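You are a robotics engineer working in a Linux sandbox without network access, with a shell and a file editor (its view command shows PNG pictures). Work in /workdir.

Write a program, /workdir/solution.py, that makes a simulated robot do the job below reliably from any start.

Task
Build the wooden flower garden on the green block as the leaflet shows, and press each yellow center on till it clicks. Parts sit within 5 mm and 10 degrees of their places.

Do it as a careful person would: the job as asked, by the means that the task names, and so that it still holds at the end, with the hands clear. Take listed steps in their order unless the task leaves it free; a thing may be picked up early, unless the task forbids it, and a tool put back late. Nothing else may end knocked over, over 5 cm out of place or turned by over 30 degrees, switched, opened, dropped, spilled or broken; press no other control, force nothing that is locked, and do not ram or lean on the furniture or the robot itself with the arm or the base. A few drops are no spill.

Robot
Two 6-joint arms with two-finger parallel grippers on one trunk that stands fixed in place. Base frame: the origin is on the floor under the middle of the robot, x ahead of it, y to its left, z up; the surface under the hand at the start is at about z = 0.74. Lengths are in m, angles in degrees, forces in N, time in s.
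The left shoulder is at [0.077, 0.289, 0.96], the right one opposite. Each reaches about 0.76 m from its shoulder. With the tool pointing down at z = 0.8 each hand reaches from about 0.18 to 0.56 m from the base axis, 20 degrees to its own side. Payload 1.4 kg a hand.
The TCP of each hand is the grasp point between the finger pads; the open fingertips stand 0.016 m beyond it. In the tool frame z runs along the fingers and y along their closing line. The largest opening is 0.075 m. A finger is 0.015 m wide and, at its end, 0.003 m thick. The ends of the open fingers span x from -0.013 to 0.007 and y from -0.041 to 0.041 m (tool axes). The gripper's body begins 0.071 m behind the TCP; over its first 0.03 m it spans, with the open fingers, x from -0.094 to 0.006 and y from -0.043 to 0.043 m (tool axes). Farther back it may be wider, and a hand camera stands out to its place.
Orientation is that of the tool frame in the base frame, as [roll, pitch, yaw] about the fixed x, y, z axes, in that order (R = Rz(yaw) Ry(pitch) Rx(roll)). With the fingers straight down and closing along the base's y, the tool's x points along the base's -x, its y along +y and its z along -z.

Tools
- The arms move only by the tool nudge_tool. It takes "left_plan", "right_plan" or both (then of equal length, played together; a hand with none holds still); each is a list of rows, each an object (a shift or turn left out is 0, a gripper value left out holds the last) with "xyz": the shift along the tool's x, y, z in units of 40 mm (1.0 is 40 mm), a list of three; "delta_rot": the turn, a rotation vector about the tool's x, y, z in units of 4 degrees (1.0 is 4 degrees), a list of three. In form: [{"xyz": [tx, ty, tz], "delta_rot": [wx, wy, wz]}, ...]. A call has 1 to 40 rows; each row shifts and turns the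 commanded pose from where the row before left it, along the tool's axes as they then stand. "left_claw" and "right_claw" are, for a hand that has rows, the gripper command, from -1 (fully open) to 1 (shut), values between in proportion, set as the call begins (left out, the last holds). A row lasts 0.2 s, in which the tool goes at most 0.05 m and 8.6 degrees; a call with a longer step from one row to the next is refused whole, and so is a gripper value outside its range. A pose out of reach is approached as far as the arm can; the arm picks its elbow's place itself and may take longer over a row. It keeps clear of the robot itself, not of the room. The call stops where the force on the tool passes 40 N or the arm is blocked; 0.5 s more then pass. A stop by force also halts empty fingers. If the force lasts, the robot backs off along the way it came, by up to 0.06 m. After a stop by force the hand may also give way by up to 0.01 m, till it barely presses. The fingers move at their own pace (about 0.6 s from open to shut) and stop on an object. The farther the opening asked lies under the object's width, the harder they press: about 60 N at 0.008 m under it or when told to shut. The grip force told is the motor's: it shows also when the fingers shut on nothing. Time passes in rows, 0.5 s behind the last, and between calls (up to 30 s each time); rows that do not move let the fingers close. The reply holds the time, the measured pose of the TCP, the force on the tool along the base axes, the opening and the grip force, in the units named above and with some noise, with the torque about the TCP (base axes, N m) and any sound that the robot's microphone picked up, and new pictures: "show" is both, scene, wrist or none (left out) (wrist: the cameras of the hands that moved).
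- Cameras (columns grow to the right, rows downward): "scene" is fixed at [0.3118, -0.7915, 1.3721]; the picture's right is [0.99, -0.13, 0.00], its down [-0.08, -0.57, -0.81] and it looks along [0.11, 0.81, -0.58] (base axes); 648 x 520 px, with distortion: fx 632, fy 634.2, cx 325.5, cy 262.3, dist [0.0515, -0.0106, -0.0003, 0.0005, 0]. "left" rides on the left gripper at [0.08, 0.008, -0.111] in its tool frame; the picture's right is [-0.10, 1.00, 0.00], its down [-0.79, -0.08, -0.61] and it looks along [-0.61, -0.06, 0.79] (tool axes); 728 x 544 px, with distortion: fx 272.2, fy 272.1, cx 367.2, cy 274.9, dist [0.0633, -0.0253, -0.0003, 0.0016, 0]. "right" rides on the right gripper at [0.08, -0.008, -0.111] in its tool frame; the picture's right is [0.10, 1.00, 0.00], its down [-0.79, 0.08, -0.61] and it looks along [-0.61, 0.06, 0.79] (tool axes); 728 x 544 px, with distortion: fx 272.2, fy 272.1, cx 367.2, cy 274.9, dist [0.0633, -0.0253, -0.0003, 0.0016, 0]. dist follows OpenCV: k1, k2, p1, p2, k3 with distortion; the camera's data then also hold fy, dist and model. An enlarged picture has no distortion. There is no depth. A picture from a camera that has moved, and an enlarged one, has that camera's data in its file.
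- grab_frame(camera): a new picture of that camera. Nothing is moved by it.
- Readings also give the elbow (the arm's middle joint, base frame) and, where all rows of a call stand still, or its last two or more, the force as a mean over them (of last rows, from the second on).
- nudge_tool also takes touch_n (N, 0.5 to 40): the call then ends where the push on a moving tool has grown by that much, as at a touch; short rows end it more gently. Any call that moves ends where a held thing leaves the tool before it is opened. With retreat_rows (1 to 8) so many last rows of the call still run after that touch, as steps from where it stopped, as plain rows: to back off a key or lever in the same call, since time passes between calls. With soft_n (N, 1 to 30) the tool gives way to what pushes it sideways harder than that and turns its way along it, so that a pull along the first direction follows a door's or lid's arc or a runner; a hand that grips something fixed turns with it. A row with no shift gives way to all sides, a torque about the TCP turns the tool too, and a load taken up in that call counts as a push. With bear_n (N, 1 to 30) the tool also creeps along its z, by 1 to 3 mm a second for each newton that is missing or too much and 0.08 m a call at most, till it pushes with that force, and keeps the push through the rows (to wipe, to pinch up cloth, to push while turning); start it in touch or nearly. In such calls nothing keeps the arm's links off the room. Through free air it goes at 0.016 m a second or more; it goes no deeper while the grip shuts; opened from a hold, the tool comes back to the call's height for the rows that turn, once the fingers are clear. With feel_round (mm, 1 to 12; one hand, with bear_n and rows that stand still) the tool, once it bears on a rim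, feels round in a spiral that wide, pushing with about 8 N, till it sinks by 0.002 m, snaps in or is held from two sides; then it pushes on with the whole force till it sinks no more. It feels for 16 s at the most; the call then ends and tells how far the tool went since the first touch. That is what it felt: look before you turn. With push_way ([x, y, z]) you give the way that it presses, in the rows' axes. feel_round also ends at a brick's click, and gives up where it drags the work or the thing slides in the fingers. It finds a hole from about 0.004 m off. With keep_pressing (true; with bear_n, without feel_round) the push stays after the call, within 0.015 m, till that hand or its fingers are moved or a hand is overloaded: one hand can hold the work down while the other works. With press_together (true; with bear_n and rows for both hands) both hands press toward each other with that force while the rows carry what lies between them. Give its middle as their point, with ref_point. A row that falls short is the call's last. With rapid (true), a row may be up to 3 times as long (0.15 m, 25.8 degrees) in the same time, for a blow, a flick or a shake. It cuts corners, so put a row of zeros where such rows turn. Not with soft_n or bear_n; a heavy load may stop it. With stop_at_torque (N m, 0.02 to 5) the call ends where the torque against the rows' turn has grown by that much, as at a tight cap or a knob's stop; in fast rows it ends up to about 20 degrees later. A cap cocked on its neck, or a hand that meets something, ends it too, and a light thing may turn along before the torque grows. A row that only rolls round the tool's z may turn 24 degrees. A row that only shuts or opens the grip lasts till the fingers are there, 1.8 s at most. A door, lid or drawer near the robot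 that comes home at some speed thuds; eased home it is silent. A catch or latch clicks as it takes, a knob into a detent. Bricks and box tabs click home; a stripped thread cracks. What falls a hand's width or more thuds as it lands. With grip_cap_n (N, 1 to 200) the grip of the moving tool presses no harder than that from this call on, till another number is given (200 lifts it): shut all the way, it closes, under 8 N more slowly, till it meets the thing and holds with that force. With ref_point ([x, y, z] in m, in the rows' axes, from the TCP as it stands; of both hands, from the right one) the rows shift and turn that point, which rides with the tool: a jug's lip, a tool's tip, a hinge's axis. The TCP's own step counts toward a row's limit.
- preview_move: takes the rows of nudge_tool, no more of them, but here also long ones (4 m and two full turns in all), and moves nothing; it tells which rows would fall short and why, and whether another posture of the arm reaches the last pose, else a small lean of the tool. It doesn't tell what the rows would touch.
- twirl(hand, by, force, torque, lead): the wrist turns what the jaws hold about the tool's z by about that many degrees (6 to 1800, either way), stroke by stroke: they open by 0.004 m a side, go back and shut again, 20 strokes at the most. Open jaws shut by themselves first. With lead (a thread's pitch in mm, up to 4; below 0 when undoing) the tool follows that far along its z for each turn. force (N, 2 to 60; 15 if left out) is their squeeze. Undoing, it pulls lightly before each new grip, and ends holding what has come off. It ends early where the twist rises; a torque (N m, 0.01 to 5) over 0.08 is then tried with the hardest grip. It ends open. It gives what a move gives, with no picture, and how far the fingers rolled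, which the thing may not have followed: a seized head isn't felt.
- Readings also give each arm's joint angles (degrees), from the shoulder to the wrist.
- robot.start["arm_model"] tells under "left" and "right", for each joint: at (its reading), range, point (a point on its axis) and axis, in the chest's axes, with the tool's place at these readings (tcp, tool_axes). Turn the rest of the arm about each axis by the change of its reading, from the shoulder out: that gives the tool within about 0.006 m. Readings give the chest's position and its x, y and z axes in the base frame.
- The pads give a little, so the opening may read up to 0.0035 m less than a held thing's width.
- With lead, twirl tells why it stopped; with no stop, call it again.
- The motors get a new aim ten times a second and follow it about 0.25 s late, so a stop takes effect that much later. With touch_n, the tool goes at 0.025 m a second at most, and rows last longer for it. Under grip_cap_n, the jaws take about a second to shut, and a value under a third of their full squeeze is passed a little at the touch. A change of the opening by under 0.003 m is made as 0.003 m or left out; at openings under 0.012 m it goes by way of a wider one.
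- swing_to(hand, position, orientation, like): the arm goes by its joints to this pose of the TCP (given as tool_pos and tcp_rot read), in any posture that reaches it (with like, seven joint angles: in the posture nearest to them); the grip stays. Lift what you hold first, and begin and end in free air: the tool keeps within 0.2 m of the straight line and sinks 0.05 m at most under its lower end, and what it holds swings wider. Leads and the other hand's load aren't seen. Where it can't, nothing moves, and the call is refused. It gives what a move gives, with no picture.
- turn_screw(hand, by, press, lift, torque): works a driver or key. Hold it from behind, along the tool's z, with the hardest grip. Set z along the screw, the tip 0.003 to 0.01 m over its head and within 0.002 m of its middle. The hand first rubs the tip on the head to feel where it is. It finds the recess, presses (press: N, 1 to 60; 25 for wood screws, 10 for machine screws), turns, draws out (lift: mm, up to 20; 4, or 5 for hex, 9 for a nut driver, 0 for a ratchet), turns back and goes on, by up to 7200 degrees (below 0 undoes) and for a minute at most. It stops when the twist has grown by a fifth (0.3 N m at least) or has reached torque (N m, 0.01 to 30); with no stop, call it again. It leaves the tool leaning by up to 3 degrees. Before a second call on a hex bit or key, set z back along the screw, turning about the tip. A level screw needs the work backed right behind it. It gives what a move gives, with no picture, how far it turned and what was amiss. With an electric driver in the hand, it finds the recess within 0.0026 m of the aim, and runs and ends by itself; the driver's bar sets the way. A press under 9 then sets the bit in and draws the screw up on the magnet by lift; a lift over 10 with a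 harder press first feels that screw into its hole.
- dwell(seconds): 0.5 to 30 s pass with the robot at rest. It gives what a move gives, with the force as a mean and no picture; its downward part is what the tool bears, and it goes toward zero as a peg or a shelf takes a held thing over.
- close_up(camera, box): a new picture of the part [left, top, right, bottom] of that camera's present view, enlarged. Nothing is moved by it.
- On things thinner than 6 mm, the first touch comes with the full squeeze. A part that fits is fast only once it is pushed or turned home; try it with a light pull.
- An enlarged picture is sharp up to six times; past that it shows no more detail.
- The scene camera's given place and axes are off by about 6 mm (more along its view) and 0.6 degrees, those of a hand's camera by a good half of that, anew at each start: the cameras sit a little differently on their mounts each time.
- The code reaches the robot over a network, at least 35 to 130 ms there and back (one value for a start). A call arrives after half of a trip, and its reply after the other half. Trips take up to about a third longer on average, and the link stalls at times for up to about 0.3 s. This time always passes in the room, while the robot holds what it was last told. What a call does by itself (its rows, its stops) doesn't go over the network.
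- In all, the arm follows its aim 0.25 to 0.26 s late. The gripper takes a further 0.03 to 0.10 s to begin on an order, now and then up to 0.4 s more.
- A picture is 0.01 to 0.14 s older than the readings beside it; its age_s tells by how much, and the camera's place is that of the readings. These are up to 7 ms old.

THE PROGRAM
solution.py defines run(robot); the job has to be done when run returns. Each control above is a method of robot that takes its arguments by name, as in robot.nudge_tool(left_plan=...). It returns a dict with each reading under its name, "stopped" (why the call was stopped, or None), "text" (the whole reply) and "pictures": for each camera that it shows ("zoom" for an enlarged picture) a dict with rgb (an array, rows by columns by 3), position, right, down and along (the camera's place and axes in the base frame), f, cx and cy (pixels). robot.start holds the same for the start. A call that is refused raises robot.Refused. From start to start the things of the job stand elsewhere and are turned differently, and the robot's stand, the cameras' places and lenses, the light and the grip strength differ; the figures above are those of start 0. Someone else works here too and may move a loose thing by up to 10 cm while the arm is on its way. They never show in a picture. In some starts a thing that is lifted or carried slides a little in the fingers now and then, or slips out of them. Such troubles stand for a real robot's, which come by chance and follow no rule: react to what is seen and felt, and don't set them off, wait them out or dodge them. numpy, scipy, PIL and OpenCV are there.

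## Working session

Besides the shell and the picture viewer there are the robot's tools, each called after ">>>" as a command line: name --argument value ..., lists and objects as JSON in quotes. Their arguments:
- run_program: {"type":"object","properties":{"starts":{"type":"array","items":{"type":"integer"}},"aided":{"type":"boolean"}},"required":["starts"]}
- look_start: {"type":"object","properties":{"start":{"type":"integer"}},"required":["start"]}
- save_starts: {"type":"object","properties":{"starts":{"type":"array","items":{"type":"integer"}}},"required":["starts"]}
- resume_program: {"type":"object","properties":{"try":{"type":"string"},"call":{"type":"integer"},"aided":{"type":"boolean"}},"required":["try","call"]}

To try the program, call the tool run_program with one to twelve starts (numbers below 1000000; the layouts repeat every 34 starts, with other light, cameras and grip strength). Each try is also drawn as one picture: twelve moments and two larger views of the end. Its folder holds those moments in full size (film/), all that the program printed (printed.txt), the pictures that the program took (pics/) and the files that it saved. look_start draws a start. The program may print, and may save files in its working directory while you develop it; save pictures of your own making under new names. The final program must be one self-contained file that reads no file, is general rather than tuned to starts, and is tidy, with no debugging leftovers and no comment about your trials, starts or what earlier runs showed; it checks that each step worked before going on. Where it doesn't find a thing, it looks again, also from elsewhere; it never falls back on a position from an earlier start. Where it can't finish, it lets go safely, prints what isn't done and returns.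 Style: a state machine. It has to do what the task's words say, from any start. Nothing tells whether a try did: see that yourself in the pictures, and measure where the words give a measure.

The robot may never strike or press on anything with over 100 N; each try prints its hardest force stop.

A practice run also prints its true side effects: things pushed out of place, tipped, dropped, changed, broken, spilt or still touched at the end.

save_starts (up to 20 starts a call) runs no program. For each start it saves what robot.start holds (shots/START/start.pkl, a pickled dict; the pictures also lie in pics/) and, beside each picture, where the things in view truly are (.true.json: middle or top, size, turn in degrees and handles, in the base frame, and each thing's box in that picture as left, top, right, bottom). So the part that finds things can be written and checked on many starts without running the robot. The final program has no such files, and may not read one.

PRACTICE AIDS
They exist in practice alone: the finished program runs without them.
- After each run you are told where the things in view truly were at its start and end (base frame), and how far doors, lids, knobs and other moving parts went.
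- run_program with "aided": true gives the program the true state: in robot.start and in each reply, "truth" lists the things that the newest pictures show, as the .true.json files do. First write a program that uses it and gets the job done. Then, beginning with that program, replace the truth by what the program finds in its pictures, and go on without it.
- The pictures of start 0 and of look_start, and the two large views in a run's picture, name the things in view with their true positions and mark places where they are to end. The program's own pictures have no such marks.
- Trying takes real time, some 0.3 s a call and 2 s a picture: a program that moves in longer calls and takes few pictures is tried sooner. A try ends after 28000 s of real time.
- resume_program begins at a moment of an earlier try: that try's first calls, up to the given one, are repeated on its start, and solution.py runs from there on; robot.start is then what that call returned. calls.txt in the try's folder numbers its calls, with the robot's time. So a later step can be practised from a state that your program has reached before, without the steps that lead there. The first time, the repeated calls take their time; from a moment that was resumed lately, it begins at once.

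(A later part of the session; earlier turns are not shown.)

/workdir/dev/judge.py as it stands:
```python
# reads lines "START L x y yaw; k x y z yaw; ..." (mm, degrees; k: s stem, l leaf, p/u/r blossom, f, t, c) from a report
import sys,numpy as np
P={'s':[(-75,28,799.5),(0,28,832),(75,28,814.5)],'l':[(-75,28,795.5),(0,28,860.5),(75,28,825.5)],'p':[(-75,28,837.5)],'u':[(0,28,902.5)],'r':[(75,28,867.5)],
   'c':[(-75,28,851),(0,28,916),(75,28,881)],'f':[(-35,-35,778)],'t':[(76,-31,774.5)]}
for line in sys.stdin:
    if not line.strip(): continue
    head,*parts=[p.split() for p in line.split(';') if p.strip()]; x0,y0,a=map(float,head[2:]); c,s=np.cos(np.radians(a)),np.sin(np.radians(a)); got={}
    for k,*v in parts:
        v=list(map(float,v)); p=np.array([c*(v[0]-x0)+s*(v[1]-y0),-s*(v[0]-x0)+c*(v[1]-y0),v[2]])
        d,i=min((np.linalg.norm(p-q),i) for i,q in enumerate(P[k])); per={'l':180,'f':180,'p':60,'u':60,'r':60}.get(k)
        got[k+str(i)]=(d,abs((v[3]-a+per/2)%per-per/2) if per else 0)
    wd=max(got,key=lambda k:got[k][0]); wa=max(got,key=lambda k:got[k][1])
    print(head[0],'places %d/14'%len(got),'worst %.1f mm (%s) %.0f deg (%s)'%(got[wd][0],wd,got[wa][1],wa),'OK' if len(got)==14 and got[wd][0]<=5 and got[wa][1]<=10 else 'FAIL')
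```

View /workdir/runs/047_start413/film.png

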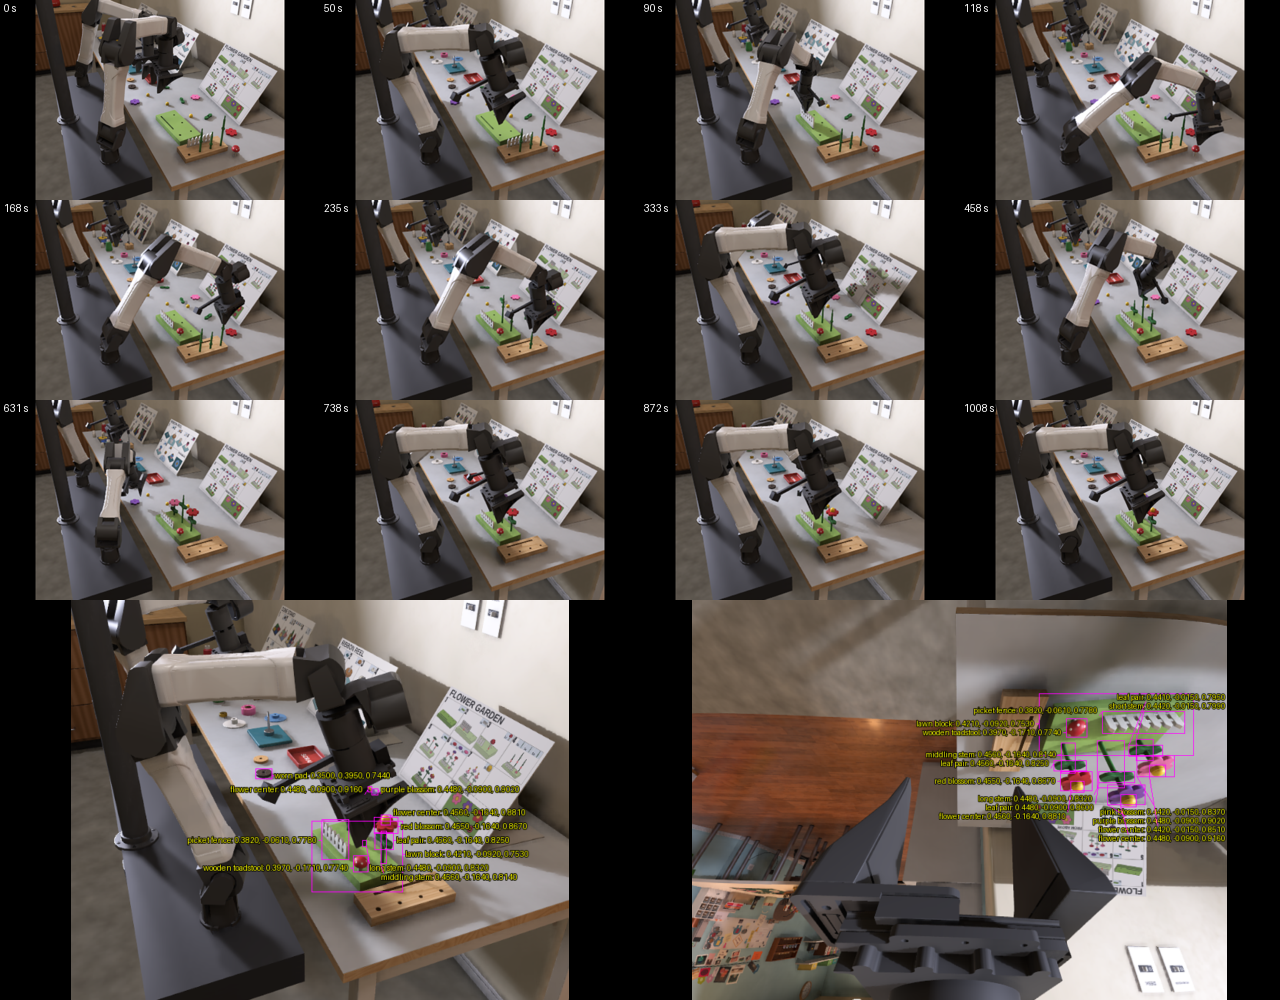

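>>> run_program --starts '[417,418,419,420,421,422]'

```text
start 417: the program ran to its end; ended at 840 s after 510 calls; force stops 0; side effects: none; picture: runs/048_start417/film.png
truly, at the start (base frame, m): lawn block middle [0.33, -0.175, 0.753], turned -87.0 degrees; short stem middle [0.396, -0.422, 0.797], turned 180.0 degrees; leaf pair middle [0.414, 0.072, 0.744], turned -175.0 degrees; pink blossom middle [0.525, 0.181, 0.744], turned -134.0 degrees; long stem middle [0.446, -0.422, 0.83], turned 180.0 degrees; leaf pair middle [0.205, 0.123, 0.744], turned -154.0 degrees; purple blossom middle [0.581, 0.018, 0.744], turned -82.0 degrees; middling stem middle [0.346, -0.421, 0.812], turned 180.0 degrees; leaf pair middle [0.514, -0.173, 0.744], turned 77.0 degrees; red blossom middle [0.4, -0.002, 0.744], turned 24.0 degrees; picket fence middle [0.372, -0.378, 0.776], turned 180.0 degrees; wooden toadstool middle [0.445, -0.296, 0.766], turned 60.0 degrees; flower center middle [0.229, -0.109, 0.748], turned 23.0 degrees; flower center middle [0.274, 0.036, 0.748], turned -43.0 degrees; flower center middle [0.515, -0.069, 0.748], turned 86.0 degrees; stem block middle [0.371, -0.4, 0.752], turned 180.0 degrees
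truly, at the end (base frame, m): lawn block middle [0.329, -0.175, 0.753], turned -87.0 degrees; short stem middle [0.353, -0.098, 0.799], turned -146.0 degrees; leaf pair middle [0.362, -0.248, 0.825], turned 93.0 degrees; pink blossom middle [0.353, -0.099, 0.837], turned 153.0 degrees; long stem middle [0.358, -0.173, 0.832], turned -146.0 degrees; leaf pair middle [0.358, -0.173, 0.86], turned 93.0 degrees; purple blossom middle [0.358, -0.173, 0.902], turned -87.0 degrees; middling stem middle [0.362, -0.248, 0.814], turned -161.0 degrees; leaf pair middle [0.353, -0.098, 0.795], turned 93.0 degrees; red blossom middle [0.362, -0.248, 0.867], turned -147.0 degrees; picket fence middle [0.292, -0.142, 0.778], turned -87.0 degrees; wooden toadstool middle [0.303, -0.252, 0.774], turned 79.0 degrees; flower center middle [0.358, -0.173, 0.916], turned -41.0 degrees; flower center middle [0.353, -0.098, 0.851], turned -57.0 degrees; flower center middle [0.362, -0.248, 0.881], turned 16.0 degrees; new pad middle [0.27, 0.39, 0.744], turned 180.0 degrees

start 418: the program ran to its end; ended at 704 s after 391 calls; force stops 0; side effects: none; picture: runs/048_start418/film.png
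truly, at the start (base frame, m): lawn block middle [0.388, -0.031, 0.753], turned -104.0 degrees; short stem middle [0.497, -0.303, 0.797], turned -154.0 degrees; leaf pair middle [0.342, 0.181, 0.744], turned 83.0 degrees; pink blossom middle [0.521, 0.292, 0.744], turned 30.0 degrees; long stem middle [0.542, -0.282, 0.83], turned -154.0 degrees; leaf pair middle [0.297, 0.331, 0.744], turned -92.0 degrees; purple blossom middle [0.603, 0.168, 0.744], turned -52.0 degrees; middling stem middle [0.452, -0.325, 0.812], turned -154.0 degrees; leaf pair middle [0.507, -0.049, 0.744], turned 117.0 degrees; red blossom middle [0.635, 0.038, 0.744], turned 101.0 degrees; picket fence middle [0.456, -0.274, 0.776], turned -154.0 degrees; wooden toadstool middle [0.509, 0.041, 0.766], turned -75.0 degrees; flower center middle [0.52, -0.182, 0.748], turned 162.0 degrees; flower center middle [0.523, 0.171, 0.748], turned -8.0 degrees; flower center middle [0.421, 0.245, 0.748], turned -71.0 degrees; new pad middle [0.37, 0.49, 0.744], turned 180.0 degrees
truly, at the end (base frame, m): lawn block middle [0.388, -0.031, 0.753], turned -104.0 degrees; short stem middle [0.432, 0.035, 0.799], turned -103.0 degrees; leaf pair middle [0.433, 0.035, 0.795], turned 77.0 degrees; pink blossom middle [0.521, 0.292, 0.744], turned 30.0 degrees; long stem middle [0.415, -0.038, 0.832], turned -118.0 degrees; leaf pair middle [0.415, -0.038, 0.86], turned -104.0 degrees; purple blossom middle [0.603, 0.168, 0.744], turned -52.0 degrees; middling stem middle [0.397, -0.111, 0.814], turned -148.0 degrees; leaf pair middle [0.397, -0.111, 0.825], turned -104.0 degrees; red blossom middle [0.635, 0.038, 0.744], turned 101.0 degrees; picket fence middle [0.362, 0.011, 0.778], turned -104.0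 degrees; wooden toadstool middle [0.34, -0.098, 0.774], turned -52.0 degrees; flower center middle [0.52, -0.182, 0.748], turned 162.0 degrees; flower center middle [0.492, -0.13, 0.748], turned -33.0 degrees; flower center middle [0.421, 0.245, 0.748], turned -71.0 degrees; worn pad middle [0.35, 0.395, 0.744], turned 180.0 degrees
Not put on: pink blossom, red blossom, purple blossom, center, center, center
The last setback: the leaf cannot be made out

start 419: the program ran to its end; ended at 862 s after 534 calls; force stops 0; side effects: none; picture: runs/048_start419/film.png
truly, at the start (base frame, m): lawn block middle [0.303, -0.12, 0.753], turned -87.0 degrees; short stem middle [0.382, -0.38, 0.797], turned -163.0 degrees; leaf pair middle [0.3, 0.046, 0.744], turned 54.0 degrees; pink blossom middle [0.578, 0.083, 0.744], turned 106.0 degrees; long stem middle [0.43, -0.365, 0.83], turned -163.0 degrees; leaf pair middle [0.514, -0.123, 0.744], turned 21.0 degrees; purple blossom middle [0.479, 0.097, 0.744], turned 175.0 degrees; middling stem middle [0.334, -0.394, 0.812], turned -163.0 degrees; leaf pair middle [0.323, -0.496, 0.744], turned -44.0 degrees; red blossom middle [0.427, -0.204, 0.744], turned -86.0 degrees; picket fence middle [0.346, -0.345, 0.776], turned -163.0 degrees; wooden toadstool middle [0.528, -0.282, 0.766], turned 73.0 degrees; flower center middle [0.455, -0.09, 0.748], turned 156.0 degrees; flower center middle [0.211, 0.119, 0.748], turned -166.0 degrees; flower center middle [0.198, -0.215, 0.748], turned 26.0 degrees; worn pad middle [0.25, 0.295, 0.744], turned 180.0 degrees
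truly, at the end (base frame, m): lawn block middle [0.303, -0.12, 0.753], turned -87.0 degrees; short stem middle [0.326, -0.043, 0.799], turned -101.0 degrees; leaf pair middle [0.331, -0.118, 0.86], turned 93.0 degrees; pink blossom middle [0.326, -0.043, 0.837], turned 33.0 degrees; long stem middle [0.331, -0.118, 0.832], turned -115.0 degrees; leaf pair middle [0.335, -0.193, 0.825], turned -84.0 degrees; purple blossom middle [0.331, -0.118, 0.902], turned 153.0 degrees; middling stem middle [0.335, -0.193, 0.814], turned -150.0 degrees; leaf pair middle [0.326, -0.043, 0.795], turned -87.0 degrees; red blossom middle [0.335, -0.193, 0.867], turned -87.0 degrees; picket fence middle [0.266, -0.087, 0.778], turned -87.0 degrees; wooden toadstool middle [0.275, -0.197, 0.774], turned 14.0 degrees; flower center middle [0.326, -0.043, 0.851], turned 130.0 degrees; flower center middle [0.335, -0.193, 0.881], turned 137.0 degrees; flower center middle [0.331, -0.118, 0.916], turned -150.0 degrees; stem block middle [0.352, -0.366, 0.752], turned -163.0 degrees

start 420: the program ran to its end; ended at 928 s after 565 calls; force stops 0; side effects: none; picture: runs/048_start420/film.png
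truly, at the start (base frame, m): lawn block middle [0.401, -0.123, 0.753], turned -83.0 degrees; short stem middle [0.487, -0.397, 0.797], turned 178.0 degrees; leaf pair middle [0.392, 0.071, 0.744], turned -1.0 degrees; pink blossom middle [0.43, 0.148, 0.744], turned 170.0 degrees; long stem middle [0.537, -0.398, 0.83], turned 178.0 degrees; leaf pair middle [0.497, 0.112, 0.744], turned 97.0 degrees; purple blossom middle [0.542, -0.015, 0.744], turned -95.0 degrees; middling stem middle [0.437, -0.395, 0.812], turned 178.0 degrees; leaf pair middle [0.612, 0.027, 0.744], turned -71.0 degrees; red blossom middle [0.516, -0.196, 0.744], turned 176.0 degrees; picket fence middle [0.464, -0.352, 0.776], turned 178.0 degrees; wooden toadstool middle [0.642, -0.331, 0.766], turned 36.0 degrees; flower center middle [0.655, -0.121, 0.748], turned 143.0 degrees; flower center middle [0.518, 0.263, 0.748], turned 3.0 degrees; flower center middle [0.533, -0.281, 0.748], turned -50.0 degrees; new pad middle [0.37, 0.44, 0.744], turned 180.0 degrees
truly, at the end (base frame, m): lawn block middle [0.4, -0.123, 0.753], turned -83.0 degrees; short stem middle [0.419, -0.044, 0.799], turned -143.0 degrees; leaf pair middle [0.438, -0.193, 0.825], turned 97.0 degrees; pink blossom middle [0.419, -0.045, 0.837], turned 157.0 degrees; long stem middle [0.428, -0.119, 0.832], turned -142.0 degrees; leaf pair middle [0.419, -0.044, 0.795], turned 98.0 degrees; purple blossom middle [0.428, -0.119, 0.902], turned -142.0 degrees; middling stem middle [0.438, -0.193, 0.814], turned -157.0 degrees; leaf pair middle [0.429, -0.119, 0.86], turned -82.0 degrees; red blossom middle [0.438, -0.194, 0.867], turned 97.0 degrees; picket fence middle [0.361, -0.092, 0.778], turned -82.0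 degrees; wooden toadstool middle [0.38, -0.202, 0.774], turned 44.0 degrees; flower center middle [0.438, -0.193, 0.881], turned -158.0 degrees; flower center middle [0.428, -0.119, 0.916], turned -8.0 degrees; flower center middle [0.419, -0.044, 0.851], turned -37.0 degrees; worn pad middle [0.35, 0.345, 0.744], turned 180.0 degrees

start 421: the program ran to its end; ended at 918 s after 582 calls; force stops 0; side effects: none; picture: runs/048_start421/film.png
truly, at the start (base frame, m): lawn block middle [0.313, -0.243, 0.753], turned -70.0 degrees; short stem middle [0.394, -0.485, 0.797], turned 177.0 degrees; leaf pair middle [0.362, 0.005, 0.744], turned -114.0 degrees; pink blossom middle [0.475, 0.063, 0.744], turned 111.0 degrees; long stem middle [0.444, -0.487, 0.83], turned 177.0 degrees; leaf pair middle [0.551, 0.112, 0.744], turned -65.0 degrees; purple blossom middle [0.561, -0.051, 0.744], turned 13.0 degrees; middling stem middle [0.344, -0.482, 0.812], turned 177.0 degrees; leaf pair middle [0.513, -0.187, 0.744], turned 99.0 degrees; red blossom middle [0.531, -0.4, 0.744], turned 57.0 degrees; picket fence middle [0.372, -0.439, 0.776], turned 177.0 degrees; wooden toadstool middle [0.547, -0.474, 0.766], turned 29.0 degrees; flower center middle [0.465, -0.179, 0.748], turned 126.0 degrees; flower center middle [0.278, 0.07, 0.748], turned -84.0 degrees; flower center middle [0.508, -0.266, 0.748], turned 79.0 degrees; new pad middle [0.32, 0.34, 0.744], turned 180.0 degrees
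truly, at the end (base frame, m): lawn block middle [0.313, -0.243, 0.753], turned -70.0 degrees; short stem middle [0.313, -0.163, 0.799], turned -115.0 degrees; leaf pair middle [0.312, -0.163, 0.795], turned -70.0 degrees; pink blossom middle [0.312, -0.163, 0.837], turned 111.0 degrees; long stem middle [0.34, -0.234, 0.832], turned -149.0 degrees; leaf pair middle [0.34, -0.234, 0.86], turned -72.0 degrees; purple blossom middle [0.34, -0.233, 0.902], turned -70.0 degrees; middling stem middle [0.365, -0.304, 0.814], turned -164.0 degrees; leaf pair middle [0.365, -0.304, 0.825], turned 107.0 degrees; red blossom middle [0.365, -0.304, 0.867], turned 106.0 degrees; picket fence middle [0.268, -0.223, 0.778], turned -70.0 degrees; wooden toadstool middle [0.31, -0.325, 0.774], turned -67.0 degrees; flower center middle [0.313, -0.163, 0.851], turned 121.0 degrees; flower center middle [0.365, -0.304, 0.881], turned -161.0 degrees; flower center middle [0.34, -0.234, 0.916], turned -9.0 degrees; stem block middle [0.371, -0.462, 0.752], turned 177.0 degrees

start 422: the program ran to its end; ended at 846 s after 523 calls; force stops 0; side effects: none; picture: runs/048_start422/film.png
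truly, at the start (base frame, m): lawn block middle [0.39, -0.232, 0.753], turned 86.0 degrees; short stem middle [0.368, -0.438, 0.797], turned -179.0 degrees; leaf pair middle [0.239, -0.004, 0.744], turned 81.0 degrees; pink blossom middle [0.39, 0.096, 0.744], turned 45.0 degrees; long stem middle [0.418, -0.437, 0.83], turned -179.0 degrees; leaf pair middle [0.527, 0.025, 0.744], turned -154.0 degrees; purple blossom middle [0.401, -0.008, 0.744], turned 175.0 degrees; middling stem middle [0.318, -0.438, 0.812], turned -179.0 degrees; leaf pair middle [0.538, -0.157, 0.744], turned -127.0 degrees; red blossom middle [0.555, -0.328, 0.744], turned 95.0 degrees; picket fence middle [0.343, -0.394, 0.776], turned -179.0 degrees; wooden toadstool middle [0.33, -0.502, 0.766], turned -80.0 degrees; flower center middle [0.283, -0.174, 0.748], turned -23.0 degrees; flower center middle [0.274, -0.111, 0.748], turned 61.0 degrees; flower center middle [0.534, -0.09, 0.748], turned 138.0 degrees; stem block middle [0.343, -0.416, 0.752], turned -179.0 degrees
truly, at the end (base frame, m): lawn block middle [0.389, -0.232, 0.753], turned 86.0 degrees; short stem middle [0.356, -0.305, 0.799], turned -152.0 degrees; leaf pair middle [0.356, -0.305, 0.795], turned -94.0 degrees; pink blossom middle [0.356, -0.305, 0.837], turned 86.0 degrees; long stem middle [0.362, -0.231, 0.832], turned -140.0 degrees; leaf pair middle [0.361, -0.231, 0.86], turned -94.0 degrees; purple blossom middle [0.362, -0.231, 0.902], turned 146.0 degrees; middling stem middle [0.367, -0.156, 0.814], turned -154.0 degrees; leaf pair middle [0.367, -0.155, 0.825], turned -93.0 degrees; red blossom middle [0.367, -0.156, 0.867], turned 146.0 degrees; picket fence middle [0.422, -0.27, 0.778],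 turned -94.0 degrees; wooden toadstool middle [0.426, -0.159, 0.774], turned -9.0 degrees; flower center middle [0.362, -0.231, 0.916], turned -102.0 degrees; flower center middle [0.356, -0.305, 0.851], turned -41.0 degrees; flower center middle [0.367, -0.156, 0.881], turned 115.0 degrees; stem block middle [0.344, -0.414, 0.752], turned -179.0 degrees
```

```bash
cd /workdir && python3 dev/judge.py <<'E'
417 L 329 -175 -87; s 353 -98 799; l 362 -248 825 93; p 353 -99 837 153; s 358 -173 832; l 358 -173 860 93; u 358 -173 902 -87; s 362 -248 814; l 353 -98 795 93; r 362 -248 867 -147; f 292 -142 778 -87; t 303 -252 774; c 358 -173 916; c 353 -98 851; c 362 -248 881
419 L 303 -120 -87; s 326 -43 799; l 331 -118 860 93; p 326 -43 837 33; s 331 -118 832; l 335 -193 825 -84; u 331 -118 902 153; s 335 -193 814; l 326 -43 795 -87; r 335 -193 867 -87; f 266 -87 778 -87; t 275 -197 774; c 326 -43 851; c 335 -193 881; c 331 -118 916
420 L 400 -123 -83; s 419 -44 799; l 438 -193 825 97; p 419 -45 837 157; s 428 -119 832; l 419 -44 795 98; u 428 -119 902 -142; s 438 -193 814; l 429 -119 860 -82; r 438 -194 867 97; f 361 -92 778 -82; t 380 -202 774; c 438 -193 881; c 428 -119 916; c 419 -44 851
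421 L 313 -243 -70; s 313 -163 799; l 312 -163 795 -70; p 312 -163 837 111; s 340 -234 832; l 340 -234 860 -72; u 340 -233 902 -70; s 365 -304 814; l 365 -304 825 107; r 365 -304 867 106; f 268 -223 778 -70; t 310 -325 774; c 313 -163 851; c 365 -304 881; c 340 -234 916
422 L 389 -232 86; s 356 -305 799; l 356 -305 795 -94; p 356 -305 837 86; s 362 -231 832; l 361 -231 860 -94; u 362 -231 902 146; s 367 -156 814; l 367 -155 825 -93; r 367 -156 867 146; f 422 -270 778 -94; t 426 -159 774; c 362 -231 916; c 356 -305 851; c 367 -156 881
E
for r in runs/048_*; do echo $r calls $(wc -l < $r/calls.txt) swings $(grep -c swing_to $r/calls.txt) printed $(wc -c < $r/printed.txt); done; tail -130 runs/048_start418/calls.txt | awk '{printf "%s %s %s | ", $1,$2,$4}'; echo; ls runs/048_start418/pics | grep png | tail -60 | tr '\n' ' '
```

```text
417 places 14/14 worst 1.3 mm (l2) 0 deg (s0) OK
419 places 14/14 worst 1.3 mm (s0) 3 deg (l2) OK
420 places 14/14 worst 1.6 mm (t0) 1 deg (l0) OK
421 places 14/14 worst 1.7 mm (l0) 4 deg (r0) OK
422 places 14/14 worst 1.4 mm (u0) 1 deg (l2) OK
runs/048_start417 calls 510 swings 0 printed 0
runs/048_start418 calls 391 swings 0 printed 124
runs/048_start419 calls 534 swings 0 printed 0
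runs/048_start420 calls 565 swings 0 printed 0
runs/048_start421 calls 582 swings 0 printed 0
runs/048_start422 calls 523 swings 0 printed 0
262 459.9 nudge_tool | 263 461.0 nudge_tool | 264 462.6 nudge_tool | 265 463.8 nudge_tool | 266 465.4 nudge_tool | 267 466.9 nudge_tool | 268 467.0 grab_frame | 269 467.1 close_up | 270 470.8 nudge_tool | 271 471.9 nudge_tool | 272 473.5 nudge_tool | 273 474.7 nudge_tool | 274 476.1 nudge_tool | 275 477.2 nudge_tool | 276 478.6 nudge_tool | 277 480.2 nudge_tool | 278 481.6 nudge_tool | 279 482.9 nudge_tool | 280 484.5 nudge_tool | 281 486.1 nudge_tool | 282 486.1 grab_frame | 283 486.2 close_up | 284 489.9 nudge_tool | 285 492.1 nudge_tool | 286 492.7 close_up | 287 501.7 nudge_tool | 288 502.4 close_up | 289 508.9 nudge_tool | 290 511.3 nudge_tool | 291 513.5 nudge_tool | 292 524.4 nudge_tool | 293 524.6 close_up | 294 527.2 nudge_tool | 295 528.4 nudge_tool | 296 529.8 nudge_tool | 297 532.0 nudge_tool | 298 532.0 grab_frame | 299 533.7 nudge_tool | 300 535.5 nudge_tool | 301 548.1 nudge_tool | 302 548.7 close_up | 303 550.0 nudge_tool | 304 551.6 nudge_tool | 305 553.4 nudge_tool | 306 554.9 nudge_tool | 307 556.7 nudge_tool | 308 559.2 nudge_tool | 309 559.6 close_up | 310 562.2 nudge_tool | 311 564.4 nudge_tool | 312 565.8 nudge_tool | 313 565.9 grab_frame | 314 567.7 nudge_tool | 315 569.5 nudge_tool | 316 573.1 nudge_tool | 317 573.4 close_up | 318 577.9 nudge_tool | 319 579.3 nudge_tool | 320 580.5 nudge_tool | 321 581.9 nudge_tool | 322 581.9 grab_frame | 323 582.1 close_up | 324 584.0 nudge_tool | 325 584.0 grab_frame | 326 584.1 close_up | 327 588.0 nudge_tool | 328 589.2 nudge_tool | 329 590.7 nudge_tool | 330 591.9 nudge_tool | 331 593.3 nudge_tool | 332 594.5 nudge_tool | 333 596.0 nudge_tool | 334 597.4 nudge_tool | 335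 599.0 nudge_tool | 336 601.0 nudge_tool | 337 602.5 nudge_tool | 338 604.6 close_up | 339 610.3 nudge_tool | 340 611.1 close_up | 341 615.6 nudge_tool | 342 617.1 nudge_tool | 343 618.9 nudge_tool | 344 620.5 nudge_tool | 345 622.3 nudge_tool | 346 628.8 nudge_tool | 347 629.3 close_up | 348 632.4 nudge_tool | 349 634.6 nudge_tool | 350 636.2 nudge_tool | 351 636.2 grab_frame | 352 637.9 nudge_tool | 353 639.7 nudge_tool | 354 642.8 nudge_tool | 355 643.2 close_up | 356 644.9 nudge_tool | 357 646.7 nudge_tool | 358 646.7 grab_frame | 359 646.9 close_up | 360 648.8 nudge_tool | 361 648.8 grab_frame | 362 648.9 close_up | 363 650.6 nudge_tool | 364 652.2 nudge_tool | 365 653.5 nudge_tool | 366 654.8 nudge_tool | 367 656.0 nudge_tool | 368 657.6 nudge_tool | 369 659.2 nudge_tool | 370 660.5 nudge_tool | 371 662.1 nudge_tool | 372 663.7 nudge_tool | 373 665.3 nudge_tool | 374 665.4 grab_frame | 375 665.5 close_up | 376 667.3 nudge_tool | 377 669.5 nudge_tool | 378 669.7 close_up | 379 673.5 nudge_tool | 380 676.2 nudge_tool | 381 678.6 nudge_tool | 382 681.5 nudge_tool | 383 683.9 nudge_tool | 384 686.6 nudge_tool | 385 689.0 nudge_tool | 386 691.7 nudge_tool | 387 694.1 nudge_tool | 388 696.8 nudge_tool | 389 699.2 nudge_tool | 390 701.9 nudge_tool | 391 704.2 nudge_tool | 
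285_zoom.png 288_right.png 291_right.png 293_zoom.png 296_right.png 297_zoom.png 305_right.png 306_zoom.png 320_right.png 321_zoom.png 323_right.png 324_zoom.png 325_right.png 327_zoom.png 328_right.png 329_right.png 330_right.png 331_right.png 332_zoom.png 338_right.png 341_right.png 342_zoom.png 349_right.png 350_zoom.png 354_right.png 357_right.png 358_zoom.png 363_right.png 364_zoom.png 366_right.png 367_zoom.png 379_right.png 380_zoom.png 381_right.png 382_zoom.png 389_right.png 390_zoom.png 394_right.png 397_right.png 398_zoom.png 401_right.png 402_zoom.png 404_right.png 405_zoom.png 418_right.png 419_zoom.png 421_right.png 422_zoom.png 423_right.png 424_right.png 425_right.png 426_right.png 427_right.png 428_right.png 429_right.png 431_right.png 432_right.png 433_right.png 434_right.png 435_right.png 
```

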